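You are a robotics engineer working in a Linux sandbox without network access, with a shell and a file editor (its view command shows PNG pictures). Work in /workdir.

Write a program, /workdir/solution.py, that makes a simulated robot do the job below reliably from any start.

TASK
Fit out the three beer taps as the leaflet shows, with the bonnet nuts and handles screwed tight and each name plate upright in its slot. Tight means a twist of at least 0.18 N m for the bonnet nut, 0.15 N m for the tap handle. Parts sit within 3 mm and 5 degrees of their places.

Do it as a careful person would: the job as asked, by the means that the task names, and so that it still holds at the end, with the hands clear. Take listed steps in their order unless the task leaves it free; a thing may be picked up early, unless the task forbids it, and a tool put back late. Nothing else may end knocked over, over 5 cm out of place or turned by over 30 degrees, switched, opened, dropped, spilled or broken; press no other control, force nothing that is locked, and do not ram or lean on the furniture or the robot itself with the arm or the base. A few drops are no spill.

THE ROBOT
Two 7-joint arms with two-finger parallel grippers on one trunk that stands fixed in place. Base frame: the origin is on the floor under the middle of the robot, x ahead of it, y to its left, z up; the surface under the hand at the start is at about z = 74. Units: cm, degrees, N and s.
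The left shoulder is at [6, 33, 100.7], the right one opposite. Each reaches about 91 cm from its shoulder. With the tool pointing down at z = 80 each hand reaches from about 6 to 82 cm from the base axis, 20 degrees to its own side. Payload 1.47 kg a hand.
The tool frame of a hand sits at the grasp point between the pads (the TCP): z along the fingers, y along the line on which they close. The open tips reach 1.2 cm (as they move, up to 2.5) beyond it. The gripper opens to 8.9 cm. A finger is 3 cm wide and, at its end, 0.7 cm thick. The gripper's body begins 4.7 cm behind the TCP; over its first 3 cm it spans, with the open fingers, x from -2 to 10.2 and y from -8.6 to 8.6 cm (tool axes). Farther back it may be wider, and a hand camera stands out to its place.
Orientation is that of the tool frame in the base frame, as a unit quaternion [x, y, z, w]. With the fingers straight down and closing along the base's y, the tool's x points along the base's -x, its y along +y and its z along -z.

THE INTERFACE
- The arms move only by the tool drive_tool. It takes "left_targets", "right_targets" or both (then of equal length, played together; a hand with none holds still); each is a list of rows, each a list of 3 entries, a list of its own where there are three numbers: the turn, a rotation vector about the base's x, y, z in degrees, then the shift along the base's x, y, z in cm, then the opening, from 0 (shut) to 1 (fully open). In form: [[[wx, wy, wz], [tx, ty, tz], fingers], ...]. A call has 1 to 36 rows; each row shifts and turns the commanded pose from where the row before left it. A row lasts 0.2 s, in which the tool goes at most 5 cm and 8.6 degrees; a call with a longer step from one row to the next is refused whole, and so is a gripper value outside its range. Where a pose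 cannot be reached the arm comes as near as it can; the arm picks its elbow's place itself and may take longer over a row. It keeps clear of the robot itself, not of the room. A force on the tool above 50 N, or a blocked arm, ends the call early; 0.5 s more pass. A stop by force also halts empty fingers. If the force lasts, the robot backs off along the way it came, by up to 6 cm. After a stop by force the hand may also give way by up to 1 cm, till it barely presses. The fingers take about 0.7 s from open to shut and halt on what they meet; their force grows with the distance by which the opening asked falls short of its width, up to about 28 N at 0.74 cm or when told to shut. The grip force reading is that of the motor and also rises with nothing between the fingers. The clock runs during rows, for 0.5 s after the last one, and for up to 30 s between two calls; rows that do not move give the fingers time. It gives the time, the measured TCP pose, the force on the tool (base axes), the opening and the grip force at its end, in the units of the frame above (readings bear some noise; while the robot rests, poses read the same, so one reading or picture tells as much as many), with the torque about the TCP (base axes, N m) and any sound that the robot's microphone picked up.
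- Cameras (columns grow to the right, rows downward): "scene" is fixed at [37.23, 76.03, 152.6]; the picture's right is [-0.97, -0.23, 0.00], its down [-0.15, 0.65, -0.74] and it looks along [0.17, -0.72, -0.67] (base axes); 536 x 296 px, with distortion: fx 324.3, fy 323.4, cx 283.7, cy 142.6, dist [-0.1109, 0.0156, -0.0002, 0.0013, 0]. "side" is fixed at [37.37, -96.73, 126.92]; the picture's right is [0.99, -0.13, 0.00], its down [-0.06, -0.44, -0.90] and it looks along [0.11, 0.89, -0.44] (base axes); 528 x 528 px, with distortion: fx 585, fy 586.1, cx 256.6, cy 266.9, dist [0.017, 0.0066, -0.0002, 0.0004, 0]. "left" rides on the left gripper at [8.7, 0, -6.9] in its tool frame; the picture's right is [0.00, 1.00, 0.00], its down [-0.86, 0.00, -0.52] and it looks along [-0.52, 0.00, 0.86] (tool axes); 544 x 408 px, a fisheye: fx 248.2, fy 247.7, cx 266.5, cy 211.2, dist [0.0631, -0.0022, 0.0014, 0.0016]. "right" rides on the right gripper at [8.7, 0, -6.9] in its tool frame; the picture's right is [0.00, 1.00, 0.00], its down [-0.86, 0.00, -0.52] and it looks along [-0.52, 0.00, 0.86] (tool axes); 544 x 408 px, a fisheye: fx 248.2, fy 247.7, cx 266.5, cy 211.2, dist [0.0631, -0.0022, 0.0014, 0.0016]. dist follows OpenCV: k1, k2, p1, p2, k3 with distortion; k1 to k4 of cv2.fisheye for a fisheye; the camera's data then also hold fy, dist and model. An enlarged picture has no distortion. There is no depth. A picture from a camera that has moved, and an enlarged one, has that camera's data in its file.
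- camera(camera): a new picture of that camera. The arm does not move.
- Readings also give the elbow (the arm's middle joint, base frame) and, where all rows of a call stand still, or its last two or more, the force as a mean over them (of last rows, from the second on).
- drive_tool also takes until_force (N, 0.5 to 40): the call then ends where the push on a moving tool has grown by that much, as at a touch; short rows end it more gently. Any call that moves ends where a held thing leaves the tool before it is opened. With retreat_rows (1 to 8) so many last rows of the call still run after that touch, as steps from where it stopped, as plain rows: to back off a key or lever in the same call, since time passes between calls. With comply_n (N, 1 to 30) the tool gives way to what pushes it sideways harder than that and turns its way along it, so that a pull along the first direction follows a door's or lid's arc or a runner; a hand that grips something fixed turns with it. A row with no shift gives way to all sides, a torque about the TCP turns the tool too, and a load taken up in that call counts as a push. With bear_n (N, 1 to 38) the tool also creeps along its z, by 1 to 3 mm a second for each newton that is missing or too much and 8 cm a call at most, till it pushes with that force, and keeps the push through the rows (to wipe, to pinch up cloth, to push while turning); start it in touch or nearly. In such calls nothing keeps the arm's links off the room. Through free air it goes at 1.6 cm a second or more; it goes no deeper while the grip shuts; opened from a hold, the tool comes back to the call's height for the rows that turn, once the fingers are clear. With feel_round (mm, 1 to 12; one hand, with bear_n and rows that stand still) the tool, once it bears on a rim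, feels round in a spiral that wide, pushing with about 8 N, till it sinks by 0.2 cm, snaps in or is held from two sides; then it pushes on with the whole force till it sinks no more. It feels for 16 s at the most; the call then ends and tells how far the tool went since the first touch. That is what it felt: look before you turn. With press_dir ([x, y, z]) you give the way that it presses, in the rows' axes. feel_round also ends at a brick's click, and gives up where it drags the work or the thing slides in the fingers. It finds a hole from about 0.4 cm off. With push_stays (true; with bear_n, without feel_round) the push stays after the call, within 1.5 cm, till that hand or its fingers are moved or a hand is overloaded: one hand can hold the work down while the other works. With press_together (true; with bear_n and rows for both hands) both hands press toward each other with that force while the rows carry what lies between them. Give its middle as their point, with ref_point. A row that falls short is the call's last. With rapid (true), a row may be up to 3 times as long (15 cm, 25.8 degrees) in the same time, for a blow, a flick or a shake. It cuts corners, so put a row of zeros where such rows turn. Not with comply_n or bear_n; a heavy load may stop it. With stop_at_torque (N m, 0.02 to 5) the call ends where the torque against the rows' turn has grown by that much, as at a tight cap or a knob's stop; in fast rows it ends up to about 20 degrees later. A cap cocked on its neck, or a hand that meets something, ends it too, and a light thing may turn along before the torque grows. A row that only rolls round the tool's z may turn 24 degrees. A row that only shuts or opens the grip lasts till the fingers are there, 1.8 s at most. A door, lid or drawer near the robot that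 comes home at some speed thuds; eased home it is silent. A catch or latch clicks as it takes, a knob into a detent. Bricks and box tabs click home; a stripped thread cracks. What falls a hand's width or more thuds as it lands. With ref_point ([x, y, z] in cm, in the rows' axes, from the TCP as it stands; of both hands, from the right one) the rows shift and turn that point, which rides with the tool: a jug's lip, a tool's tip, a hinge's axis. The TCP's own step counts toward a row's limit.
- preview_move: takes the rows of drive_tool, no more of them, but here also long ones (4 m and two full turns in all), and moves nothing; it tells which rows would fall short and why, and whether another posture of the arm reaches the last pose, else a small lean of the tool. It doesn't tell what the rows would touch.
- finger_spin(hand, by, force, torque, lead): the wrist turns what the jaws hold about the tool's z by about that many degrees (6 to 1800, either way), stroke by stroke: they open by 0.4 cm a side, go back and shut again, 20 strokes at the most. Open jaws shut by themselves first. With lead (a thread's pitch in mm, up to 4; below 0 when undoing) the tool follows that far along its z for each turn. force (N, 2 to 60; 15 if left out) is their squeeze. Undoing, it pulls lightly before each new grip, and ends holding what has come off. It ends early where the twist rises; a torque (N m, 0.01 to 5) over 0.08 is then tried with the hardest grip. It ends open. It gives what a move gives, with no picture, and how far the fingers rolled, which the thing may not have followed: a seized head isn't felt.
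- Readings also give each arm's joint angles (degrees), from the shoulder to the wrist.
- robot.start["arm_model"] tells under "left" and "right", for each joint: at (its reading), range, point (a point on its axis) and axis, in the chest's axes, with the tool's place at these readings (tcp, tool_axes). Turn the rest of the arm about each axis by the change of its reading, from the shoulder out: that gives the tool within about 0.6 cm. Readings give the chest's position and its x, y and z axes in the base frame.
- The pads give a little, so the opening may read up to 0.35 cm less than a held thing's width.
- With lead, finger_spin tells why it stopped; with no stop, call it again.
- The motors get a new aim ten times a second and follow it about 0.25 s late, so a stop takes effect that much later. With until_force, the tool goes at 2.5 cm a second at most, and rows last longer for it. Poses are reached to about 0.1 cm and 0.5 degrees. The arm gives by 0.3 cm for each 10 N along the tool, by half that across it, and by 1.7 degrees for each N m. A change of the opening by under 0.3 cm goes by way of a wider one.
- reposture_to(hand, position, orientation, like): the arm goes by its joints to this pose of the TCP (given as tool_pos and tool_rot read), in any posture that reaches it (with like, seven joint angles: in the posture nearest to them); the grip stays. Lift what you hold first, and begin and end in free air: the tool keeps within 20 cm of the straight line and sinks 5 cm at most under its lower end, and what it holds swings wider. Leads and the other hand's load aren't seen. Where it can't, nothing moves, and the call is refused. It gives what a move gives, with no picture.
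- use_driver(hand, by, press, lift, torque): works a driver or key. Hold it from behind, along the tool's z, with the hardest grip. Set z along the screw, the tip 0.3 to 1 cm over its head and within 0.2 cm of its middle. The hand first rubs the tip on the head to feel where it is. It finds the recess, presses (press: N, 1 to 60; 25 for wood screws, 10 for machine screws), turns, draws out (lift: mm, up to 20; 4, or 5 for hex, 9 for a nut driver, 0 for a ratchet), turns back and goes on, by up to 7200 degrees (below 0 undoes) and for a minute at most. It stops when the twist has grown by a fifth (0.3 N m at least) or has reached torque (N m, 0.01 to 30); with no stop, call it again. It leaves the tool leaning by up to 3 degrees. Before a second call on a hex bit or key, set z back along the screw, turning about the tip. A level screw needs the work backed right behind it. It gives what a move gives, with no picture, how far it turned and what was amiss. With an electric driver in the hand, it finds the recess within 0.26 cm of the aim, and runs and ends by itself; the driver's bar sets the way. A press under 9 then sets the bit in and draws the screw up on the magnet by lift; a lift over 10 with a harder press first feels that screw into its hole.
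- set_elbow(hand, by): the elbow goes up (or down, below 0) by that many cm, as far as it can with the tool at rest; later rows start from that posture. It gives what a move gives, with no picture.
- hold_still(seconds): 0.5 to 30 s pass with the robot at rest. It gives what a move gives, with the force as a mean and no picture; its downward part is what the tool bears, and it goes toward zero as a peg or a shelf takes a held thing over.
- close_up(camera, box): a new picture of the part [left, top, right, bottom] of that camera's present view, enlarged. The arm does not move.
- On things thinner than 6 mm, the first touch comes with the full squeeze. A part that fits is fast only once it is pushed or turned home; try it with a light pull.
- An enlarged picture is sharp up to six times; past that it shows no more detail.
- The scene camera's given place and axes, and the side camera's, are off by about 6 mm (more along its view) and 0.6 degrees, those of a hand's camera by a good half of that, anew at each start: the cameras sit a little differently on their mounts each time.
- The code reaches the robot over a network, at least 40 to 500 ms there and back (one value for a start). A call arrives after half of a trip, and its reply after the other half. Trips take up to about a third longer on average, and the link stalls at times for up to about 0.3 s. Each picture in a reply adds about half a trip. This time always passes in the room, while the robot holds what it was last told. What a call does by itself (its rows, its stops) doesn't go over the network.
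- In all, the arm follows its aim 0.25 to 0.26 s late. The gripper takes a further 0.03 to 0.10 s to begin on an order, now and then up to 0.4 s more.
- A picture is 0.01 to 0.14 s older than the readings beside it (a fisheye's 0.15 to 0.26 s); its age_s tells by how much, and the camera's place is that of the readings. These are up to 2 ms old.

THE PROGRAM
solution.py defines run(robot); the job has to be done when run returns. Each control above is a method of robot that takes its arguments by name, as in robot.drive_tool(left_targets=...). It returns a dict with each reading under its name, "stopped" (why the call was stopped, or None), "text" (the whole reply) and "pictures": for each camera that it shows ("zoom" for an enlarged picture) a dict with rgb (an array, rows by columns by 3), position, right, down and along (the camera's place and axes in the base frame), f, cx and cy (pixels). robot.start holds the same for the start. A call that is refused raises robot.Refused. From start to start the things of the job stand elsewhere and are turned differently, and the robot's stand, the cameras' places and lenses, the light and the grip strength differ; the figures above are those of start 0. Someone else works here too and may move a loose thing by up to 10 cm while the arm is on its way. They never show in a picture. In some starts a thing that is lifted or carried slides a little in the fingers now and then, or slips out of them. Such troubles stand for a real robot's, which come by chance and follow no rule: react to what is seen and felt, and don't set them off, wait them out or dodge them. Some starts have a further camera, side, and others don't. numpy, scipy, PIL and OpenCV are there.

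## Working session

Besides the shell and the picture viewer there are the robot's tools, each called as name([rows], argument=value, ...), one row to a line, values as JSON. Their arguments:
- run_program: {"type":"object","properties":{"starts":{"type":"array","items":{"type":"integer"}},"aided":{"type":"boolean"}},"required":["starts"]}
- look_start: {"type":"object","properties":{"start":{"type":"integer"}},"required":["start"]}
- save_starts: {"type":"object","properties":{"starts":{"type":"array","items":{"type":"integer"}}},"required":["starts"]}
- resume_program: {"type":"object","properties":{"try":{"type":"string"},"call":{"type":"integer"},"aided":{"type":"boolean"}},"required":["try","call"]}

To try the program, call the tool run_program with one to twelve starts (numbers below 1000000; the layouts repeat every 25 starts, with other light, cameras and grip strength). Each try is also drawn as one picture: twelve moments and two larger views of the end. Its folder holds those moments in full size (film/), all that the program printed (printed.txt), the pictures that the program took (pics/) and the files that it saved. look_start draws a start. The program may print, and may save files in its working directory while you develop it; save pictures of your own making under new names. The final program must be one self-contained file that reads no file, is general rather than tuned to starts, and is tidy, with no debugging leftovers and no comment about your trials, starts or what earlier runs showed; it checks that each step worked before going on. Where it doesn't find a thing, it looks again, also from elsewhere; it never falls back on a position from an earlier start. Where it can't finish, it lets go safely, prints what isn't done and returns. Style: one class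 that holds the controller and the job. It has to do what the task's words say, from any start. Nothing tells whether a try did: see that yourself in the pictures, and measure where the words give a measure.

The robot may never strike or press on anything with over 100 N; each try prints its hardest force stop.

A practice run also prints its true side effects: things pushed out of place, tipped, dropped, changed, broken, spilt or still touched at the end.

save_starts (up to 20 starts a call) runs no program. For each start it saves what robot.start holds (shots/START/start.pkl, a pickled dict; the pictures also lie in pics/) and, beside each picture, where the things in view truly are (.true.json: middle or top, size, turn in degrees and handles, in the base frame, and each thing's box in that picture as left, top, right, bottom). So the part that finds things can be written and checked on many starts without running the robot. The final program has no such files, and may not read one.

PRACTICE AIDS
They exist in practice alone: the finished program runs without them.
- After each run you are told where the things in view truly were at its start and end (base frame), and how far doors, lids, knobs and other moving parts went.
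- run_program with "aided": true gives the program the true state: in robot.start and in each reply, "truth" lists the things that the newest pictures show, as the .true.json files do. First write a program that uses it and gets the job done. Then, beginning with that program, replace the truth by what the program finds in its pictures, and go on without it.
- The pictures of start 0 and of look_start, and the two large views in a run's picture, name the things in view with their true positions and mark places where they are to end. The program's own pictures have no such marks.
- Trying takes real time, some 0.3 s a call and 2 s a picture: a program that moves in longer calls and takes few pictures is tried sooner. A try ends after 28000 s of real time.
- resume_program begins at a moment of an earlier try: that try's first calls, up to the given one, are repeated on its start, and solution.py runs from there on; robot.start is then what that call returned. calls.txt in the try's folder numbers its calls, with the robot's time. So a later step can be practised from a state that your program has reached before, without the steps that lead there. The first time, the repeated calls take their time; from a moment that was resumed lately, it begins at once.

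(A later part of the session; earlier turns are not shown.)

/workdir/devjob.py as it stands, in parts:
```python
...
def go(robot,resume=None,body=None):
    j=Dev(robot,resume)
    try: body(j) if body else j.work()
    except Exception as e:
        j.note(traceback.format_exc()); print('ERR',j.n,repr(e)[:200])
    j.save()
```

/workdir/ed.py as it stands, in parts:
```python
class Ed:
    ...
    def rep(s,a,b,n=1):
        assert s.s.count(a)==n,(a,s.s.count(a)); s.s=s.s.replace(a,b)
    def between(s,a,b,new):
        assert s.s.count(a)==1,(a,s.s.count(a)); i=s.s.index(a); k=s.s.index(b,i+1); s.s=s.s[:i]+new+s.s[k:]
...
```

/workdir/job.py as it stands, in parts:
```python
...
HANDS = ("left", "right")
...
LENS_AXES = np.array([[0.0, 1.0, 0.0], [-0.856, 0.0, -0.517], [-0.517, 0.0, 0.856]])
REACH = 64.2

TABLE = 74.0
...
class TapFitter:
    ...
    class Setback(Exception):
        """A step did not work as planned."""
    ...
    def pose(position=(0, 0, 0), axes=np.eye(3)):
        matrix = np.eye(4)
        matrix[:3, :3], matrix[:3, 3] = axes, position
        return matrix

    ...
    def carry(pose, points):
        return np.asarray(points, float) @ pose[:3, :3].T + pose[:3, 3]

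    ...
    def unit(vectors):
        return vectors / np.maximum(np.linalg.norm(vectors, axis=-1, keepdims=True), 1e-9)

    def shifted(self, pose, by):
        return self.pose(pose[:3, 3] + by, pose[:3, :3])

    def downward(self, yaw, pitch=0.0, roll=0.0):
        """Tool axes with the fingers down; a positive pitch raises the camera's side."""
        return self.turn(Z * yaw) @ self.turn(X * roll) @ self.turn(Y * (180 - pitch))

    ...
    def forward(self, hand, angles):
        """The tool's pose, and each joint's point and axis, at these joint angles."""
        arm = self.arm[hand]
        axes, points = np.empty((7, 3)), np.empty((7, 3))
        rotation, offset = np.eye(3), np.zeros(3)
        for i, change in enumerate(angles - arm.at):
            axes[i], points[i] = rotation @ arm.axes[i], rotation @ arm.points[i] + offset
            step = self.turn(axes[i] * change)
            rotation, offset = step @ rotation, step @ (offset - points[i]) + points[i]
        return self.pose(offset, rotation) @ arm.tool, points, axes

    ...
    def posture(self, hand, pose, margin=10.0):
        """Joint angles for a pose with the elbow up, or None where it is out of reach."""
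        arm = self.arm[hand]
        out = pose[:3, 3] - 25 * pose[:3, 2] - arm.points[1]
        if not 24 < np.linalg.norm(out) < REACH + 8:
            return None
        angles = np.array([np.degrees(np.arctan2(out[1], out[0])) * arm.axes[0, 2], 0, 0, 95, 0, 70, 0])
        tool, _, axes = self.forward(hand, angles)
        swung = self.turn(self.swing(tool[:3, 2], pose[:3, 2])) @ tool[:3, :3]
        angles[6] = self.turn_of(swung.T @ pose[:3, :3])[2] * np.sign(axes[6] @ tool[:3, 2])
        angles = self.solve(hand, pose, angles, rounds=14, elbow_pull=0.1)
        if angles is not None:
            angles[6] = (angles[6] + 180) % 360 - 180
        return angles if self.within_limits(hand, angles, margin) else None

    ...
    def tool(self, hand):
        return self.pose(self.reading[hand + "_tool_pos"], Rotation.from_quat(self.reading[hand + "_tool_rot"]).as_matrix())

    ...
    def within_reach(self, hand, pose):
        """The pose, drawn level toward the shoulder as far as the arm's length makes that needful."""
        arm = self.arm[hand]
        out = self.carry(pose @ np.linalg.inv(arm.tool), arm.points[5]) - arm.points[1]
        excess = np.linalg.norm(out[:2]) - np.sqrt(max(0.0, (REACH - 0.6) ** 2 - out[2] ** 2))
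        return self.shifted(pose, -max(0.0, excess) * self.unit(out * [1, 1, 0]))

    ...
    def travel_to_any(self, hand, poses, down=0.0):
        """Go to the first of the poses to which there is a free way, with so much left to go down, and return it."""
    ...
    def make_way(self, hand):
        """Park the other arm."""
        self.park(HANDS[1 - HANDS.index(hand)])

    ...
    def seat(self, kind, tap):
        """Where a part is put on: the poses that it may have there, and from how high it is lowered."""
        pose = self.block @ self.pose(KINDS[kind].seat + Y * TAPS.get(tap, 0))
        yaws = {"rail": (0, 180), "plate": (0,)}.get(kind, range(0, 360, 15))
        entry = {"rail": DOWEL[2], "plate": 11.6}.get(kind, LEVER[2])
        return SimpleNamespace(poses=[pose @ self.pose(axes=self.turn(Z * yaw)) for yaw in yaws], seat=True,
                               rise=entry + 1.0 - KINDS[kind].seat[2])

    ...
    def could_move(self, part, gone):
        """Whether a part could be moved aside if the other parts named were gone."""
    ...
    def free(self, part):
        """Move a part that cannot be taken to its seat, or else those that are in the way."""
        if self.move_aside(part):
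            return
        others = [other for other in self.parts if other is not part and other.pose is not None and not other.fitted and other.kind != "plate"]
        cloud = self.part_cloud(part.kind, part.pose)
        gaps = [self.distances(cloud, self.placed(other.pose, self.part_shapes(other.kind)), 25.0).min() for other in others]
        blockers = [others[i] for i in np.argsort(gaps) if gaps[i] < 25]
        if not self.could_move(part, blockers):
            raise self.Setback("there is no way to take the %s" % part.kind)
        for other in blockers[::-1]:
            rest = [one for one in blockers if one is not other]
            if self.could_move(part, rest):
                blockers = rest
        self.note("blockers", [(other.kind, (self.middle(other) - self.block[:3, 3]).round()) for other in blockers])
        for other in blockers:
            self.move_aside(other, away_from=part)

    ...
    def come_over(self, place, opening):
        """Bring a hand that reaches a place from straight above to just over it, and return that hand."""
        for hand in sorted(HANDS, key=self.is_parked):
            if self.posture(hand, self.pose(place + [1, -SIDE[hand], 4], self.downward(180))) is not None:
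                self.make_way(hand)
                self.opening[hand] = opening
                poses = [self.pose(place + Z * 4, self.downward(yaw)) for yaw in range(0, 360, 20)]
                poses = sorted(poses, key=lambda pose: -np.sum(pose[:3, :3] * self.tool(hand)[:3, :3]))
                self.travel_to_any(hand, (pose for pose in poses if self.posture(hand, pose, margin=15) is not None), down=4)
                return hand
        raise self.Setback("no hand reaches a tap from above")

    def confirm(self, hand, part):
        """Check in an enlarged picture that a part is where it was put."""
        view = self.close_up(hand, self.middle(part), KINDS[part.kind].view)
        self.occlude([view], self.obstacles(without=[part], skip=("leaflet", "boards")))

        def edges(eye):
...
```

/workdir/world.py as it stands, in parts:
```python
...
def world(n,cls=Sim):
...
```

```bash
cd /workdir && cat devjob.py world.py t16.py t19.py ed.py; cat solution.py
```

```text
import sys,time,pickle,os,traceback; sys.path.insert(0,'/workdir')
from job import *
np.set_printoptions(suppress=True,precision=2,linewidth=220)
NAME={'rail':'slotted oak rail','plate':'name plate','handle':'tap handle','washer':'ball washer','nut':'bonnet nut','collar':'lever collar'}
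class Dev(TapFitter):
    cap=1100; limit=3600
    def __init__(s,robot,resume=None):
        s.robot=robot
        if resume:
            s.__dict__.update(pickle.load(open(resume,'rb'))); s.reading=robot.start; s.hand_clouds={}
        else:
            s.n=0; s.truth={}; s.views=[]; TapFitter.__init__(s,robot)
        s.t0=time.time(); s.out=open('log.txt','w'); s.views=[]; os.makedirs('ov',exist_ok=True); s.cpu=time.process_time()
    def call(s,name,**a):
        cpu=time.process_time()-s.cpu
        s.n+=1
        if s.n>s.cap or time.time()-s.t0>s.limit: raise RuntimeError('cap')
        try: r=TapFitter.call(s,name,**a)
        except Exception as e:
            s.note('REFUSED',name,e); raise
        s.cpu=time.process_time()
        if r.get('truth'): s.truth=r['truth']
        if r.get('pictures') and name in('camera','close_up') and a['camera'] in HANDS:
            s.last_pic=dict(n=s.n,hand=a['camera'],data=list(r['pictures'].values())[0],reading={k:v for k,v in s.reading.items() if k not in('pictures','arm_model','truth')})
            s.views.append(s.last_pic)
        h='left' if 'left_targets' in a else 'right' if 'right_targets' in a else a.get('hand')
        if h and 'left_tool_pos' in r:
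            o={k:v for k,v in a.items() if not k.endswith('targets') and k not in('position','orientation','like','hand')}
            T=s.tool(h); rel=T[:3,3]-(s.block[:3,3] if s.block is not None else 0)
            print(f"   #{s.n} t{r['clock']} cpu{cpu:.1f} {name[:6]} {h[0]} rows{len(a.get(h+'_targets',[]))} {o} rel{rel} z{T[:3,2]} op{r[h+'_opening']} F{r[h+'_force']} M{r[h+'_wrist_torque']} j{np.round(r[h+'_joint angles']).astype(int)} {r['stopped'] or ''} {s.msg()}",file=s.out,flush=True)
        return r
    def msg(s): return [l for l in s.reading['text'].split('\n') if not l.startswith(('left_','right_','chest','clock','left joints','right joints','truth'))]
    def note(s,*w): print(f'#{s.n} t{s.reading["clock"]}',*w,file=s.out,flush=True)
    def true_error(s,part,pose):
        c=s.middle(part,pose); ts=[np.array(t['centre'])-c for t in (s.truth or []) if t.get('name')==NAME[part.kind] and 'centre' in t]
        return min(ts,key=np.linalg.norm) if ts else None
    def seen_at(s,v,part,pose,edges,share):
        im=cv2.resize(v.rgb[...,::-1],None,fx=1,fy=1)
        for u in s.visible_edges(v,pose,edges)[1]: cv2.circle(im,tuple(int(x) for x in u*16),12,(0,255,0),-1,cv2.LINE_AA,4)
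        cv2.putText(im,f'{s.n} {part.kind} {share:.2f}',(5,20),0,.6,(0,0,255),2)
        cv2.imwrite(f'ov/{s.n:04d}_{part.kind}.jpg',im)
        held=any(part is p for p in s.load.values()); old=v.tool@part.in_hand if held else part.pose
        s.last_pic.update(kind=part.kind,held=held,old=old,pose=pose,truth=s.truth)
        s.note('seen',part.kind,'held' if held else '',f'{share:.2f}','moved',pose[:3,3]-old[:3,3],s.turn_of(pose@np.linalg.inv(old)),'true',s.true_error(part,pose))
    def checkpoint(s,tag):
        pickle.dump({k:v for k,v in s.__dict__.items() if k not in('robot','out','views','reading','hand_clouds','last_pic')},open(f'ck{s.n}.pkl','wb'))
        s.note('=====',tag)
    def attempt(s,step,*a,**k):
        if step.__name__ in('fit_part','clear_the_way'): s.checkpoint(f'{step.__name__} '+' '.join(str(getattr(x,'kind',x)) for x in a))
        return TapFitter.attempt(s,step,*a,**k)
    def save(s):
        pickle.dump(dict(start=s.robot.start,log=s.views),open('log.pkl','wb'))
def go(robot,resume=None,body=None):
    j=Dev(robot,resume)
    try: body(j) if body else j.work()
    except Exception as e:
        j.note(traceback.format_exc()); print('ERR',j.n,repr(e)[:200])
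    j.save()
# offline planning sandbox from the truth, with a kinematic fake robot
from off import *
import copy
C=pickle.load(open('/workdir/cal.pkl','rb')); P=pickle.load(open('/workdir/parts.pkl','rb'))
START=pickle.load(open('/workdir/runs/020_start4/log.pkl','rb'))['start']
class Fake:
    class Refused(Exception): pass
    def __init__(s): s.start=START; s.q={h:np.array(START[h+'_joint angles'],float) for h in HANDS}; s.op={h:8.88 for h in HANDS}; s.clock=0; s.short=0
    def reply(s,stopped=None):
        r=dict(stopped=stopped,clock=round(s.clock,1),text='')
        for h in HANDS:
            T=s.j.forward(h,s.q[h])[0]; p=s.j.load[h]
            r.update({h+'_tool_pos':T[:3,3].tolist(),h+'_tool_rot':Rotation.from_matrix(T[:3,:3]).as_quat().tolist(),h+'_joint angles':s.q[h].tolist(),h+'_opening':max(s.op[h],p.width if p else 0),h+'_force':[0,0,0],h+'_wrist_torque':[0,0,0]})
        return r
    def drive_tool(s,**a):
        h='left' if 'left_targets' in a else 'right'; T=s.j.forward(h,s.q[h])[0]; s.clock+=.9
        for w,t,f in a[h+'_targets']:
            assert np.linalg.norm(t)<=5.001 and (np.linalg.norm(w)<=8.6 or abs(np.dot(w,T[:3,2]))>.999*np.linalg.norm(w)),(w,t)
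            T=s.j.nudged(T,t,w); s.op[h]=f*8.88; s.clock+=.2; q=s.q[h]
            for k in range(12):
                tool,pts,ax=s.j.forward(h,q); e=np.r_[(T[:3,3]-tool[:3,3])/20,np.radians(s.j.turn_of(T@np.linalg.inv(tool)))]
                J=np.vstack([np.cross(ax,tool[:3,3]-pts).T/20,ax.T]); q=np.clip(q+np.degrees(J.T@np.linalg.solve(J@J.T+2e-3*np.eye(6),e)),*s.j.arm[h].limits.T)
                if abs(e).max()<2e-4: break
            s.q[h]=q
        return s.reply()
    def reposture_to(s,hand,like,**a): s.q[hand]=np.array(like); s.clock+=5; s.j.notes.append('R'); return s.reply()
    def hold_still(s,seconds): s.clock+=seconds; return s.reply()
class Sim(TapFitter):
    def measure(s,hand,part): return True
    def look_for(s,part,near=None): s.note('LOOK_FOR'); part.inspected=True
    def measure_held(s,*a,**k): return True
    def confirm(s,*a): pass
    def note(s,*w): s.notes.append(' '.join(map(str,w)))
def world(n,cls=Sim):
    r=Fake(); j=cls(r); r.j=j; j.notes=[]; j.reading=r.reply(); parts,fx=copy.deepcopy(P[n])
    tr=TR[str(n)]; errs=[]
    for p,q in zip(j.parts,parts):
        c=centre(j,q); t=min((t for t in tr if t['name']==NAME[q.kind]),key=lambda t:np.linalg.norm(np.array(t['centre'])-c))
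        p.pose=j.shifted(q.pose,np.array(t['centre'])-c)
        if q.kind in('rail','plate'): p.pose[:3,:3]=j.turn(Z*((t['yaw']+180)%180-90))
    j.block=j.pose([*(nominal(n)[:2]-[.1,0]),74])
    j.fixtures={'taps':j.placed(j.block,j.tap_shapes()),'leaflet':fx['leaflet'],'boards':fx['boards'],
      'pegs':j.placed(j.shifted(fx['boards'][0].pose,-.45*Z),[j.rod(PEG*i*[1,1,0],PEG*[i,i,1],.9) for i in(-1,0,1)]),
      'rack':[x for p in j.parts if p.kind=='plate' for x in j.placed(p.pose,[j.box(Z*.7,[.8,3.6,.7])])]}
    return j
def rel(j,p): return (j.middle(p)-j.block[:3,3])[:2].round(1)
from world import *
import sys,traceback
class S(Sim):
    def drag(s,part):
        t=time.time(); r0=rel(s,part); ok=Sim.drag(s,part); s.note('drag',ok,'->',rel(s,part)); return ok
    def withdraw(s,part):
        ok=Sim.withdraw(s,part); s.note('withdraw',ok,'->',rel(s,part)); return ok
    def put_down(s,hand,target):
        p=s.load[hand]; Sim.put_down(s,hand,target); s.note('down',p.kind,rel(s,p))
    def note(s,*w):
        if w[0] not in('touch',): Sim.note(s,*w)
    def put_on(s,hand,target):
        part=s.load[hand]; seated=s.bring(hand,target); s.creep(hand,seated); part.pose=target.poses[0]; s.let_go(hand)
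    def screw(s,part):
        top=part.pose[:3,3]+Z*THREADS[part.kind].grip; h=s.come_over(top,KINDS[part.kind].width+SLACK); part.pose=s.shifted(part.pose,-.65*Z)
    def survey(s):
        for h in HANDS: s.park(h)
def job(n,steps=None):
    j=world(n,S); t0=time.time(); st=j.steps(); j.steps=lambda:st[:steps]
    nt=j.note; cnt=[0]
    def note(*w):
        nt(*w); cnt[0]+=w[0]=='SETBACK'
        if cnt[0]>2: raise KeyError
    j.note=note
    try: j.work()
    except KeyError: pass
    print(n,f'{time.time()-t0:.0f}s sim {j.robot.clock:.0f}',' | '.join(j.notes).replace('array',''),flush=True); return j
if __name__=='__main__':
    for n in [int(a) for a in sys.argv[1:]] or STARTS: job(n)
from t16 import *
class Stop(Exception): pass
def first_failure(n):
    j=world(n,S); o=j.travel_to_any
    def tta(hand,poses,down=0.0):
        poses=list(poses)
        try: return o(hand,poses,down)
        except j.Setback:
            j.fail=(hand,poses,down); raise Stop
    j.travel_to_any=tta
    try: j.work()
    except Stop:
        del j.travel_to_any
        pickle.dump((j.__dict__),open(f'fail{n}.pkl','wb')); return j
if __name__=='__main__':
  for n in sys.argv[1:]:
    j=first_failure(int(n))
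    if j is None: print(n,'ok'); continue
    hand,poses,down=j.fail; T=j.tool(hand)
    print(n,j.notes[-2:],hand,j.load[hand] and j.load[hand].kind,'at',T[:3,3],T[:3,2],T[:3,0],'q',j.joints(hand).round(),len(poses),'goal',poses[0][:3,3],poses[0][:3,2],j.posture(hand,poses[0]))
    print(j.arm[hand].limits.T)
    for d in(Z,-T[:3,2]):
        q=j.joints(hand)
        for k in range(1,8):
            q=j.solve(hand,j.shifted(T,d*3*k),q)
            if q is None: print('none',k);break
            print(k,q.round(),j.clearances(j.moving_cloud(hand),[j.shifted(T,d*3*k)],j.obstacles()).round(1),end=' | ')
        print()
class Ed:
    def __init__(s,f='/workdir/job.py'): s.f=f; s.s=open(f).read()
    def rep(s,a,b,n=1):
        assert s.s.count(a)==n,(a,s.s.count(a)); s.s=s.s.replace(a,b)
    def between(s,a,b,new):
        assert s.s.count(a)==1,(a,s.s.count(a)); i=s.s.index(a); k=s.s.index(b,i+1); s.s=s.s[:i]+new+s.s[k:]
    def __enter__(s): return s
    def __exit__(s,t,*a):
        if t is None: compile(s.s,s.f,'exec'); open(s.f,'w').write(s.s)
import sys; sys.path.insert(0,'/workdir')
from devjob import *
def body(j):
    j.cap=120
    j.survey(); j.checkpoint('clear')
    rail=j.choose_part('rail',None)
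    j.locate(rail)
    j.slides=lambda part:[(1.0,np.array([-4.0,0,0]))]
    f=j.follow
    def follow(hand,poses,opening=None,**o):
        if 'bear_n' in o:
            o['bear_n']=8
            for i in range(0,len(poses),2):
                t=j.tool(hand); f(hand,[j.shifted(t,[-.5*k,0,0]) for k in(1,2)],**o)
            return
        return f(hand,poses,opening,**o)
    j.follow=follow
    j.note('drag',j.drag(rail))
    j.follow=f
    for hand in HANDS:
        for eye in([-27,12,9],[-27,-4,9],[-16,27,14]):
            if j.view_from(hand,j.carry(j.block,eye),j.carry(j.block,[-10,10 if eye[1]>0 else 0,2])):
                j.call('hold_still',seconds=.5); j.close_up(hand,j.carry(j.block,[-10,10 if eye[1]>0 else 0,2]),4)
        break
def run(robot): go(robot,body=body)
```

```bash
cd /workdir && cat > t20.py <<'EOF'
from world import *
j=world(10)
print(j.block[:3,3])
for kind in ('nut','handle'):
  for tap in TAPS:
    top=j.seat(kind,tap).poses[0][:3,3]+Z*THREADS[kind].grip
    for hand in HANDS:
        print(kind,tap,hand,top.round(1),[ (up,j.posture(hand,j.pose(top+[1*k,-SIDE[hand]*k,up],j.downward(180))) is not None) for k in (0,1) for up in (0,2,4)], (j.within_reach(hand,j.pose(top+Z*4,j.downward(180)))[:3,3]-top).round(1))
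EOF
python t20.py
```

```text
[74.65 -4.   74.  ]
nut red left [66.8  6.  85.6] [(0, True), (2, True), (4, True), (0, True), (2, True), (4, True)] [-10.6   5.    4. ]
nut red right [66.8  6.  85.6] [(0, False), (2, False), (4, False), (0, False), (2, False), (4, False)] [-14.6  -9.7   4. ]
nut green left [66.8 -4.  85.6] [(0, False), (2, False), (4, False), (0, False), (2, False), (4, False)] [-14.    8.8   4. ]
nut green right [66.8 -4.  85.6] [(0, True), (2, True), (4, True), (0, True), (2, True), (4, True)] [-11.1  -5.7   4. ]
nut blue left [ 66.8 -14.   85.6] [(0, False), (2, False), (4, False), (0, False), (2, False), (4, False)] [-17.6  13.6   4. ]
nut blue right [ 66.8 -14.   85.6] [(0, True), (2, True), (4, True), (0, True), (2, True), (4, True)] [-8.  -2.9  4. ]
handle red left [66.8  6.  94.2] [(0, True), (2, True), (4, True), (0, True), (2, True), (4, True)] [-12.9   6.1   4. ]
handle red right [66.8  6.  94.2] [(0, False), (2, False), (4, False), (0, False), (2, False), (4, False)] [-16.7 -11.1   4. ]
handle green left [66.8 -4.  94.2] [(0, False), (2, False), (4, False), (0, False), (2, False), (4, False)] [-16.2  10.1   4. ]
handle green right [66.8 -4.  94.2] [(0, True), (2, True), (4, True), (0, True), (2, False), (4, False)] [-13.4  -6.9   4. ]
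handle blue left [ 66.8 -14.   94.2] [(0, False), (2, False), (4, False), (0, False), (2, False), (4, False)] [-19.6  15.2   4. ]
handle blue right [ 66.8 -14.   94.2] [(0, True), (2, True), (4, True), (0, True), (2, True), (4, True)] [-10.3  -3.8   4. ]
```

```bash
cd /workdir && cat > t20.py <<'EOF'
from world import *
np.set_printoptions(suppress=True,precision=2,linewidth=200)
j=world(10)
a=j.arm['left']; print(a.points); print(a.axes); print(a.tool); print(a.at, a.limits.T)
top=np.array([66.8,6,94.2])
for yaw in range(0,360,45):
    p=j.pose(top,j.downward(yaw)); q=j.posture('left',p)
    if q is None: print(yaw,None); continue
    T,pts,ax=j.forward('left',q); print(yaw,q,pts[5],np.linalg.norm(pts[5]-pts[1]),j.carry(p@np.linalg.inv(a.tool),a.points[5]),j.within_reach('left',p)[:3,3])
EOF
python t20.py
```

```text
[[  6.01  32.99 100.7 ]
 [  6.01  32.99 100.7 ]
 [  1.14  36.2  129.41]
 [  5.16  32.98 130.45]
 [ 32.66  11.15 129.74]
 [ 32.66  11.15 129.74]
 [ 38.63   6.45 120.04]]
[[ 0.    0.   -1.  ]
 [ 0.55  0.84  0.  ]
 [ 0.17 -0.11 -0.98]
 [ 0.62  0.78  0.02]
 [-0.76  0.6   0.24]
 [ 0.62  0.79  0.  ]
 [ 0.    0.    1.  ]]
[[ -1.    -0.     0.    38.63]
 [ -0.     1.     0.     6.45]
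 [  0.     0.    -1.   105.06]
 [  0.     0.     0.     1.  ]]
[  33.37  -11.47    5.19  115.34    1.06   76.09 -141.79] [[-175. -116. -175.   -3. -175.  -95. -175.]
 [ 175.  118.  175.  181.  175.  178.  175.]]
0 [  23.94   42.65   -0.01   59.84    0.     77.47 -156.07] [ 59.77   9.12 118.86] 61.563365180722066 [ 60.83  10.7  118.88] [66.8  6.  94.2]
45 [  23.94   42.65   -0.01   59.84    0.     77.47 -111.07] [ 59.77   9.12 118.86] 61.56336518072439 [ 59.26   5.1  118.88] [66.8  6.  94.2]
90 [ 23.94  42.65  -0.01  59.84   0.    77.47 -66.07] [ 59.77   9.12 118.86] 61.56336518072412 [ 62.1    0.03 118.88] [63.26  8.08 94.2 ]
135 [ 23.94  42.65  -0.01  59.84   0.    77.47 -21.07] [ 59.77   9.12 118.86] 61.56336518072141 [ 67.7   -1.54 118.88] [58.29 10.76 94.2 ]
180 [23.94 42.65 -0.01 59.84  0.   77.47 23.93] [ 59.77   9.12 118.86] 61.56336518072381 [ 72.77   1.3  118.88] [55.1  11.55 94.2 ]
225 [23.94 42.65 -0.01 59.84  0.   77.47 68.93] [ 59.77   9.12 118.86] 61.56336518072415 [ 74.34   6.9  118.88] [55.4  10.35 94.2 ]
270 [ 23.94  42.65  -0.01  59.84   0.    77.47 113.93] [ 59.77   9.12 118.86] 61.56336518071959 [ 71.5   11.97 118.88] [59.34  8.39 94.2 ]
315 [ 23.94  42.65  -0.01  59.84   0.    77.47 158.93] [ 59.77   9.12 118.86] 61.56336518072467 [ 65.9   13.54 118.88] [64.87  6.62 94.2 ]
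```

```bash
cd /workdir && cat > e.py <<'EOF'
from ed import Ed
with Ed() as e:
    e.rep('''        arm = self.arm[hand]
        out = self.carry(pose @ np.linalg.inv(arm.tool), arm.points[5]) - arm.points[1]
        excess =''','''        along = pose[:3, 2]
        out = pose[:3, 3] - WRIST_BACK * along - self.arm[hand].points[1]
        out -= WRIST_ASIDE * self.unit(out - (out @ along) * along)
        excess =''')
    e.rep('''REACH = 64.2
''','''# The wrist lies behind the TCP and beside the tool's axis, and gets so far from the shoulder.
WRIST_BACK, WRIST_ASIDE, REACH = 24.7, 7.6, 64.2
''')
    e.rep('''out = pose[:3, 3] - 25 * pose[:3, 2] - arm.points[1]
        if not 24 < np.linalg.norm(out) < REACH + 8:''','''out = pose[:3, 3] - WRIST_BACK * pose[:3, 2] - arm.points[1]
        if not 24 < np.linalg.norm(out) < REACH + WRIST_ASIDE:''')
    e.between('''        for hand in sorted(HANDS, key=self.is_parked):
            if self.posture(hand, self.pose(place + [1''','''    def confirm(''','''        poses = [self.pose(place + Z * 4, self.downward(yaw)) for yaw in range(0, 360, 20)]
        for spare, hand in itertools.product((2, 0), sorted(HANDS, key=self.is_parked)):
            if self.posture(hand, self.shifted(poses[9], X * spare)) is not None:
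                self.make_way(hand)
                self.opening[hand] = opening
                poses.sort(key=lambda pose: -np.sum(pose[:3, :3] * self.tool(hand)[:3, :3]))
                self.travel_to_any(hand, (pose for pose in poses if self.posture(hand, pose, margin=15) is not None), down=4)
                return hand
        raise self.Setback("no hand reaches a tap from above")

''')
    e.rep('''        if not self.could_move(part, blockers):
            raise self.Setback("there is no way to take the %s" % part.kind)
        for other in blockers[::-1]:
            rest = [one for one in blockers if one is not other]
            if self.could_move(part, rest):
''','''        if not blockers or not self.could_move(part, blockers):
            raise self.Setback("there is no way to take the %s" % part.kind)
        for other in blockers[::-1]:
            rest = [one for one in blockers if one is not other]
            if rest and self.could_move(part, rest):
''')
EOF
python e.py && (timeout 560 python t16.py 19 24 > o1.txt & timeout 560 python t16.py 10 > o2.txt; wait; cat o1.txt o2.txt)
```

```text
19 55s sim 534 free collar [ 4.25 -4.    0.5 ] | drag True -> [ 8.7 -4. ] | free washer [-7.45  2.6   0.4 ] | R | drag True -> [-16.1   4.9] | R
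24 65s sim 482 free handle [-12.15  -4.4    4.7 ] | down handle [-26.   0.] | R | R
10 168s sim 708 free handle [ 2.75 18.7   4.7 ] | down handle [-26.   6.] | free rail [-6.65  5.9   0.8 ] | drag False -> [-6.7  5.9] | withdraw False -> [-6.7  5.9] | blockers [('collar', ([-19.,  16.,   0.]))] | R | down collar [-26.  15.] | free rail [-6.65  5.9   0.8 ] | drag False -> [-6.7  5.9] | withdraw False -> [-6.7  5.9] | blockers [('nut', ([-17.,  -2.,   1.]))] | down nut [-26. -30.] | free rail [-6.65  5.9   0.8 ] | drag False -> [-6.7  5.9] | withdraw True -> [-18.7   1.8] | free handle [-6.75 29.8   2.1 ] | down handle [-23.  30.] | R | R
```

```bash
cd /workdir && cat > solution.py <<'EOF'
import sys; sys.path.insert(0,'/workdir')
from devjob import *
def run(robot): go(robot)
EOF
sed -i 's/cap=1100; limit=3600/cap=1400; limit=4500/' devjob.py
```

```text
(no output)
```

run_program(starts=[10,12,14,18,5,19,1,24], aided=true)

```text
start 10: the program ran to its end; ended at 1421 s after 586 calls; force stops 0; side effects: none; picture: runs/024_start10/film.png
truly, at the start (base frame, cm): slotted oak rail middle [68.0, 1.9, 74.8], turned 89.0 degrees; ball washer middle [61.6, -4.0, 74.4], turned -26.0 degrees; lever collar middle [45.5, 24.2, 74.5], turned 31.0 degrees; name plate middle [77.0, -41.0, 77.6], turned -90.0 degrees; ball washer middle [56.5, 18.2, 74.4], turned 132.0 degrees; lever collar middle [55.3, 12.0, 74.5], turned -13.0 degrees; name plate middle [67.0, -31.0, 77.6], turned -90.0 degrees; ball washer middle [62.6, 23.5, 74.4], turned -153.0 degrees; lever collar middle [73.8, 47.4, 74.5], turned -127.0 degrees; name plate middle [72.0, -36.0, 77.6], turned -90.0 degrees; bonnet nut middle [57.2, -5.9, 75.0], turned -6.0 degrees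; tap handle middle [67.9, 25.8, 76.1], turned 52.0 degrees; bonnet nut middle [53.6, -38.1, 75.0], turned 9.0 degrees; tap handle middle [77.4, 14.7, 78.7], turned -161.0 degrees; bonnet nut middle [64.0, -24.6, 75.0], turned 64.0 degrees; tap handle middle [79.4, 45.5, 75.2], turned 73.0 degrees
truly, at the end (base frame, cm): slotted oak rail middle [74.8, -3.9, 84.8], turned 90.0 degrees; ball washer middle [66.9, -14.0, 83.2], turned -27.0 degrees; lever collar middle [66.8, -3.9, 84.5], turned 31.0 degrees; name plate middle [74.8, 6.0, 87.0], turned -90.0 degrees; ball washer middle [66.8, -4.1, 83.2], turned 132.0 degrees; lever collar middle [66.8, -13.9, 84.5], turned -13.0 degrees; name plate middle [74.8, -4.0, 87.0], turned -90.0 degrees; ball washer middle [66.8, 6.0, 83.2], turned -168.0 degrees; lever collar middle [66.8, 6.0, 84.5], turned -125.0 degrees; name plate middle [74.8, -13.9, 87.0], turned -90.0 degrees; bonnet nut middle [66.8, -4.0, 83.0], turned -29.0 degrees; tap handle middle [59.4, 2.6, 75.2], turned 176.0 degrees; bonnet nut middle [66.8, -14.0, 83.0], turned -15.0 degrees; tap handle middle [77.4, 14.7, 78.7], turned -161.0 degrees; bonnet nut middle [66.8, 6.0, 83.0], turned 69.0 degrees; tap handle middle [66.8, -14.0, 89.8], turned 58.0 degrees
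Not done: the handle of the red tap (the handle does not get tight).
Not done: the handle of the green tap (there is no way to take the handle).

start 12: the program ran to its end; ended at 2688 s after 915 calls; force stops 0; side effects: none; picture: runs/024_start12/film.png
truly, at the start (base frame, cm): slotted oak rail middle [41.5, 10.9, 74.8], turned -124.0 degrees; ball washer middle [43.4, 29.5, 74.4], turned 14.0 degrees; lever collar middle [47.5, 55.0, 74.5], turned 95.0 degrees; name plate middle [62.0, -31.0, 77.6], turned -90.0 degrees; ball washer middle [33.8, 37.7, 74.4], turned -60.0 degrees; lever collar middle [40.0, 45.2, 74.5], turned 30.0 degrees; name plate middle [52.0, -21.0, 77.6], turned -90.0 degrees; ball washer middle [49.0, 36.3, 74.4], turned -2.0 degrees; lever collar middle [52.7, 50.4, 74.5], turned -119.0 degrees; name plate middle [57.0, -26.0, 77.6], turned -90.0 degrees; bonnet nut middle [73.3, -8.5, 75.0], turned 114.0 degrees; tap handle middle [42.5, 36.6, 78.7], turned -63.0 degrees; bonnet nut middle [41.3, -12.9, 75.0], turned -31.0 degrees; tap handle middle [61.1, 30.4, 79.6], turned 105.0 degrees; bonnet nut middle [72.0, -19.8, 75.0], turned -125.0 degrees; tap handle middle [54.6, 35.8, 79.6], turned -142.0 degrees
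truly, at the end (base frame, cm): slotted oak rail middle [59.9, 2.9, 85.4], turned -91.0 degrees; ball washer middle [51.7, -4.0, 83.2], turned 26.0 degrees; lever collar middle [51.8, 16.1, 84.5], turned 94.0 degrees; name plate middle [44.4, 16.8, 74.3], turned -109.0 degrees; ball washer middle [51.8, 16.1, 83.2], turned -59.0 degrees; lever collar middle [51.8, -4.0, 84.5], turned 30.0 degrees; name plate middle [52.0, -20.9, 77.6], turned -90.0 degrees; ball washer middle [51.8, 6.0, 83.2], turned -1.0 degrees; lever collar middle [51.7, 6.0, 84.5], turned -121.0 degrees; name plate middle [46.2, -3.7, 77.0], turned -88.0 degrees; bonnet nut middle [51.8, 16.0, 83.0], turned 78.0 degrees; tap handle middle [51.8, 16.0, 89.8], turned -79.0 degrees; bonnet nut middle [51.8, 6.0, 83.0], turned -51.0 degrees; tap handle middle [51.8, 6.0, 89.8], turned 90.0 degrees; bonnet nut middle [51.8, -4.0, 83.0], turned -145.0 degrees; tap handle middle [51.8, -4.0, 89.8], turned -157.0 degrees
Not done: the plate of the green tap (the plate did not go home).
Not done: the plate of the blue tap (the plate did not go home).
Not done: the plate of the red tap (the plate was not between the fingers).

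start 14: the program ran to its end; ended at 1238 s after 535 calls; force stops 0; side effects: none; picture: runs/024_start14/film.png
truly, at the start (base frame, cm): slotted oak rail middle [44.5, 15.6, 74.8], turned -88.0 degrees; ball washer middle [55.2, 60.3, 74.4], turned 141.0 degrees; lever collar middle [60.9, 30.6, 74.5], turned 179.0 degrees; name plate middle [72.0, -21.0, 77.6], turned -90.0 degrees; ball washer middle [59.7, 18.0, 74.4], turned 76.0 degrees; lever collar middle [55.0, 23.5, 74.5], turned -152.0 degrees; name plate middle [62.0, -11.0, 77.6], turned -90.0 degrees; ball washer middle [59.7, 41.5, 74.4], turned -137.0 degrees; lever collar middle [52.0, 30.1, 74.5], turned 96.0 degrees; name plate middle [67.0, -16.0, 77.6], turned -90.0 degrees; bonnet nut middle [80.0, -3.5, 75.0], turned -107.0 degrees; tap handle middle [55.4, 48.2, 78.7], turned -48.0 degrees; bonnet nut middle [55.5, 14.0, 75.0], turned -177.0 degrees; tap handle middle [63.0, 34.6, 78.7], turned 8.0 degrees; bonnet nut middle [52.6, -2.6, 75.0], turned 52.0 degrees; tap handle middle [43.9, 50.9, 78.7], turned -178.0 degrees
truly, at the end (base frame, cm): slotted oak rail middle [69.7, 16.0, 84.8], turned -90.0 degrees; ball washer middle [61.8, 26.1, 83.2], turned 143.0 degrees; lever collar middle [61.8, 26.1, 84.5], turned 178.0 degrees; name plate middle [69.8, 26.0, 87.0], turned -90.0 degrees; ball washer middle [61.8, 6.1, 83.2], turned 76.0 degrees; lever collar middle [61.7, 6.1, 84.5], turned -152.0 degrees; name plate middle [69.7, 16.0, 87.0], turned -90.0 degrees; ball washer middle [61.9, 16.0, 83.2], turned -142.0 degrees; lever collar middle [61.8, 16.1, 84.5], turned 97.0 degrees; name plate middle [69.6, 6.1, 87.0], turned -91.0 degrees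; bonnet nut middle [61.8, 6.0, 83.0], turned -129.0 degrees; tap handle middle [61.8, 26.0, 89.8], turned -70.0 degrees; bonnet nut middle [61.8, 26.0, 83.0], turned 160.0 degrees; tap handle middle [61.8, 16.0, 89.8], turned -14.0 degrees; bonnet nut middle [61.8, 16.0, 83.0], turned 29.0 degrees; tap handle middle [61.8, 6.0, 89.8], turned 165.0 degrees

start 18: the program ran to its end; ended at 1561 s after 640 calls; force stops 0; side effects: none; picture: runs/024_start18/film.png
truly, at the start (base frame, cm): slotted oak rail middle [63.3, -4.3, 74.8], turned -93.0 degrees; ball washer middle [75.1, 22.1, 74.4], turned 102.0 degrees; lever collar middle [40.8, 32.1, 74.5], turned 81.0 degrees; name plate middle [72.0, -46.0, 77.6], turned -90.0 degrees; ball washer middle [56.7, 7.4, 74.4], turned 154.0 degrees; lever collar middle [43.7, -1.0, 74.5], turned 153.0 degrees; name plate middle [62.0, -36.0, 77.6], turned -90.0 degrees; ball washer middle [53.4, 1.7, 74.4], turned -72.0 degrees; lever collar middle [75.0, 7.3, 74.5], turned -53.0 degrees; name plate middle [67.0, -41.0, 77.6], turned -90.0 degrees; bonnet nut middle [54.8, -31.2, 75.0], turned 16.0 degrees; tap handle middle [69.0, 19.8, 79.6], turned 176.0 degrees; bonnet nut middle [80.3, -33.8, 75.0], turned 15.0 degrees; tap handle middle [44.9, 24.1, 78.7], turned -138.0 degrees; bonnet nut middle [53.3, -14.1, 75.0], turned 15.0 degrees; tap handle middle [56.7, 29.8, 78.7], turned -88.0 degrees
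truly, at the end (base frame, cm): slotted oak rail middle [69.7, -8.9, 84.8], turned -90.0 degrees; ball washer middle [61.8, 1.1, 83.2], turned 102.0 degrees; lever collar middle [61.8, 1.1, 84.5], turned 153.0 degrees; name plate middle [69.8, 1.1, 87.0], turned -90.0 degrees; ball washer middle [61.8, -8.9, 83.2], turned 153.0 degrees; lever collar middle [61.7, -19.0, 84.5], turned 155.0 degrees; name plate middle [69.7, -9.0, 87.0], turned -90.0 degrees; ball washer middle [61.8, -18.9, 83.2], turned -70.0 degrees; lever collar middle [61.8, -8.9, 84.5], turned -43.0 degrees; name plate middle [69.7, -19.0, 87.0], turned -90.0 degrees; bonnet nut middle [61.8, -9.0, 83.0], turned -7.0 degrees; tap handle middle [61.8, 1.0, 89.8], turned 150.0 degrees; bonnet nut middle [61.8, -19.0, 83.0], turned -5.0 degrees; tap handle middle [61.8, -9.0, 89.8], turned -154.0 degrees; bonnet nut middle [61.8, 1.0, 83.0], turned -5.0 degrees; tap handle middle [61.8, -19.0, 89.8], turned -103.0 degrees

start 5: the program ran to its end; ended at 1307 s after 603 calls; force stops 0; side effects: none; picture: runs/024_start5/film.png
truly, at the start (base frame, cm): slotted oak rail middle [40.0, -0.7, 74.8], turned -87.0 degrees; ball washer middle [58.6, -5.0, 74.4], turned 140.0 degrees; lever collar middle [67.6, 49.6, 74.5], turned 32.0 degrees; name plate middle [67.0, -36.0, 77.6], turned -90.0 degrees; ball washer middle [60.9, 4.4, 74.4], turned 57.0 degrees; lever collar middle [70.1, 41.0, 74.5], turned 102.0 degrees; name plate middle [57.0, -26.0, 77.6], turned -90.0 degrees; ball washer middle [47.6, 24.4, 74.4], turned -15.0 degrees; lever collar middle [38.6, 29.0, 74.5], turned 39.0 degrees; name plate middle [62.0, -31.0, 77.6], turned -90.0 degrees;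 bonnet nut middle [48.5, -20.6, 75.0], turned 15.0 degrees; tap handle middle [44.7, 33.5, 78.7], turned -123.0 degrees; bonnet nut middle [43.9, -29.6, 75.0], turned 0.0 degrees; tap handle middle [69.0, 10.9, 78.7], turned -150.0 degrees; bonnet nut middle [83.9, -31.5, 75.0], turned -145.0 degrees; tap handle middle [48.8, 14.4, 78.7], turned 103.0 degrees
truly, at the end (base frame, cm): slotted oak rail middle [64.8, 1.0, 84.8], turned -90.0 degrees; ball washer middle [56.8, -9.0, 83.2], turned 144.0 degrees; lever collar middle [56.8, 11.0, 84.5], turned 51.0 degrees; name plate middle [64.8, 11.1, 87.0], turned -90.0 degrees; ball washer middle [56.7, 1.0, 83.2], turned 57.0 degrees; lever collar middle [56.8, 1.1, 84.5], turned 103.0 degrees; name plate middle [64.8, 1.1, 87.0], turned -90.0 degrees; ball washer middle [56.8, 11.1, 83.2], turned -15.0 degrees; lever collar middle [56.8, -9.0, 84.5], turned 36.0 degrees; name plate middle [64.8, -9.0, 87.0], turned -90.0 degrees; bonnet nut middle [56.8, 11.0, 83.0], turned -14.0 degrees; tap handle middle [56.8, 11.0, 89.8], turned -139.0 degrees; bonnet nut middle [56.8, 1.0, 83.0], turned -15.0 degrees; tap handle middle [56.8, 1.0, 89.8], turned -165.0 degrees; bonnet nut middle [56.8, -9.0, 83.0], turned -168.0 degrees; tap handle middle [56.8, -9.0, 89.8], turned 120.0 degrees

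start 19: the program ran to its end; ended at 1254 s after 542 calls; force stops 0; side effects: none; picture: runs/024_start19/film.png
truly, at the start (base frame, cm): slotted oak rail middle [40.6, 21.1, 74.8], turned -89.0 degrees; ball washer middle [39.5, 52.0, 74.4], turned -55.0 degrees; name plate middle [67.0, -21.0, 77.6], turned -90.0 degrees; ball washer middle [57.2, 18.6, 74.4], turned -8.0 degrees; lever collar middle [47.5, 43.6, 74.5], turned 136.0 degrees; name plate middle [57.0, -11.0, 77.6], turned -90.0 degrees; ball washer middle [38.2, 46.1, 74.4], turned -163.0 degrees; lever collar middle [52.5, 23.8, 74.5], turned -161.0 degrees; name plate middle [62.0, -16.0, 77.6], turned -90.0 degrees; bonnet nut middle [77.7, 17.1, 75.0], turned 98.0 degrees; tap handle middle [63.6, 61.6, 78.7], turned 154.0 degrees; bonnet nut middle [47.8, -2.5, 75.0], turned 40.0 degrees; tap handle middle [55.1, 48.0, 78.7], turned 25.0 degrees; bonnet nut middle [84.3, -6.6, 75.0], turned 180.0 degrees; tap handle middle [50.3, 53.8, 78.7], turned 172.0 degrees
truly, at the end (base frame, cm): slotted oak rail middle [64.7, 16.0, 84.8], turned -90.0 degrees; ball washer middle [56.9, 26.0, 83.2], turned -41.0 degrees; lever collar middle [56.8, 6.1, 84.5], turned -149.0 degrees; name plate middle [64.6, 26.0, 87.0], turned -90.0 degrees; ball washer middle [56.8, 6.0, 83.2], turned -3.0 degrees; lever collar middle [56.8, 26.1, 84.5], turned 137.0 degrees; name plate middle [64.7, 16.1, 87.0], turned -90.0 degrees; ball washer middle [56.8, 16.0, 83.2], turned -163.0 degrees; lever collar middle [56.7, 16.0, 84.5], turned -160.0 degrees; name plate middle [64.7, 6.1, 87.0], turned -90.0 degrees; bonnet nut middle [56.8, 26.0, 83.0], turned 78.0 degrees;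 tap handle middle [56.8, 26.0, 89.8], turned 139.0 degrees; bonnet nut middle [56.8, 16.0, 83.0], turned 20.0 degrees; tap handle middle [56.8, 16.0, 89.8], turned -6.0 degrees; bonnet nut middle [56.8, 6.0, 83.0], turned 141.0 degrees; tap handle middle [56.8, 6.0, 89.8], turned 157.0 degrees

start 1: the program ran to its end; ended at 1162 s after 502 calls; force stops 0; side effects: none; picture: runs/024_start1/film.png
truly, at the start (base frame, cm): slotted oak rail middle [39.8, -22.3, 74.8], turned -98.0 degrees; ball washer middle [42.7, 1.6, 74.4], turned -61.0 degrees; lever collar middle [38.6, 7.4, 74.5], turned 121.0 degrees; name plate middle [67.0, -51.0, 77.6], turned -90.0 degrees; ball washer middle [50.9, -16.1, 74.4], turned 178.0 degrees; lever collar middle [43.3, 24.2, 74.5], turned -64.0 degrees; name plate middle [57.0, -41.0, 77.6], turned -90.0 degrees; ball washer middle [51.8, -4.3, 74.4], turned 39.0 degrees; lever collar middle [47.5, 14.5, 74.5], turned 105.0 degrees; name plate middle [62.0, -46.0, 77.6], turned -90.0 degrees; bonnet nut middle [49.6, -51.8, 75.0], turned 57.0 degrees; tap handle middle [48.3, 20.1, 78.7], turned -180.0 degrees; bonnet nut middle [42.7, -55.8, 75.0], turned -6.0 degrees; tap handle middle [38.0, 13.8, 78.7], turned -30.0 degrees; bonnet nut middle [62.7, -62.2, 75.0], turned 159.0 degrees; tap handle middle [68.8, 7.5, 75.3], turned 139.0 degrees
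truly, at the end (base frame, cm): slotted oak rail middle [64.7, -14.0, 84.8], turned -90.0 degrees; ball washer middle [56.8, -3.9, 83.2], turned -85.0 degrees; lever collar middle [56.8, -24.0, 84.5], turned 121.0 degrees; name plate middle [64.7, -4.0, 87.0], turned -90.0 degrees; ball washer middle [56.8, -24.1, 83.2], turned -169.0 degrees; lever collar middle [56.8, -4.1, 84.5], turned -64.0 degrees; name plate middle [64.7, -14.1, 87.0], turned -90.0 degrees; ball washer middle [56.8, -14.0, 83.2], turned 39.0 degrees; lever collar middle [56.7, -14.0, 84.5], turned 105.0 degrees; name plate middle [64.7, -24.0, 87.0], turned -90.0 degrees; bonnet nut middle [56.8, -4.0, 83.0], turned 51.0 degrees; tap handle middle [56.8, -4.0, 89.8], turned 172.0 degrees; bonnet nut middle [56.8, -14.0, 83.0], turned -31.0 degrees; tap handle middle [56.8, -14.0, 89.8], turned -47.0 degrees; bonnet nut middle [56.8, -24.0, 83.0], turned 136.0 degrees; tap handle middle [56.8, -24.0, 89.8], turned 116.0 degrees

start 24: the program ran to its end; ended at 1097 s after 489 calls; force stops 0; side effects: none; picture: runs/024_start24/film.png
truly, at the start (base frame, cm): slotted oak rail middle [45.3, -4.8, 74.8], turned -81.0 degrees; ball washer middle [44.7, 36.1, 74.4], turned -5.0 degrees; lever collar middle [54.1, 24.6, 74.5], turned -73.0 degrees; name plate middle [72.0, -36.0, 77.6], turned -90.0 degrees; ball washer middle [58.5, 40.0, 74.4], turned -95.0 degrees; lever collar middle [56.4, 45.0, 74.5], turned -146.0 degrees; name plate middle [62.0, -26.0, 77.6], turned -90.0 degrees; ball washer middle [57.4, 14.6, 74.4], turned -26.0 degrees; lever collar middle [50.5, 19.1, 74.5], turned -144.0 degrees; name plate middle [67.0, -31.0, 77.6], turned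 -90.0 degrees; bonnet nut middle [82.1, -29.4, 75.0], turned -41.0 degrees; tap handle middle [47.7, 24.5, 78.7], turned -18.0 degrees; bonnet nut middle [59.1, -12.5, 75.0], turned 154.0 degrees; tap handle middle [57.5, -3.4, 78.7], turned 11.0 degrees; bonnet nut middle [52.5, -44.5, 75.0], turned 31.0 degrees; tap handle middle [52.3, 34.0, 78.7], turned -3.0 degrees
truly, at the end (base frame, cm): slotted oak rail middle [69.7, 1.1, 84.8], turned -90.0 degrees; ball washer middle [61.8, 1.0, 83.2], turned -29.0 degrees; lever collar middle [61.8, 1.0, 84.5], turned -76.0 degrees; name plate middle [69.7, 11.1, 87.0], turned -90.0 degrees; ball washer middle [61.8, 11.1, 83.2], turned -98.0 degrees; lever collar middle [61.7, 11.0, 84.5], turned -147.0 degrees; name plate middle [69.6, 1.1, 87.0], turned -90.0 degrees; ball washer middle [61.8, -9.0, 83.2], turned -26.0 degrees; lever collar middle [61.9, -9.0, 84.5], turned -141.0 degrees; name plate middle [69.7, -8.9, 87.0], turned -90.0 degrees; bonnet nut middle [61.8, 1.0, 83.0], turned -64.0 degrees; tap handle middle [61.8, 11.0, 89.8], turned -39.0 degrees; bonnet nut middle [61.8, 11.0, 83.0], turned 130.0 degrees; tap handle middle [61.8, 1.0, 89.8], turned -4.0 degrees; bonnet nut middle [61.8, -9.0, 83.0], turned 8.0 degrees; tap handle middle [42.9, 15.9, 75.2], turned 35.0 degrees
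Not done: the handle of the blue tap (no free way for the left arm).
```

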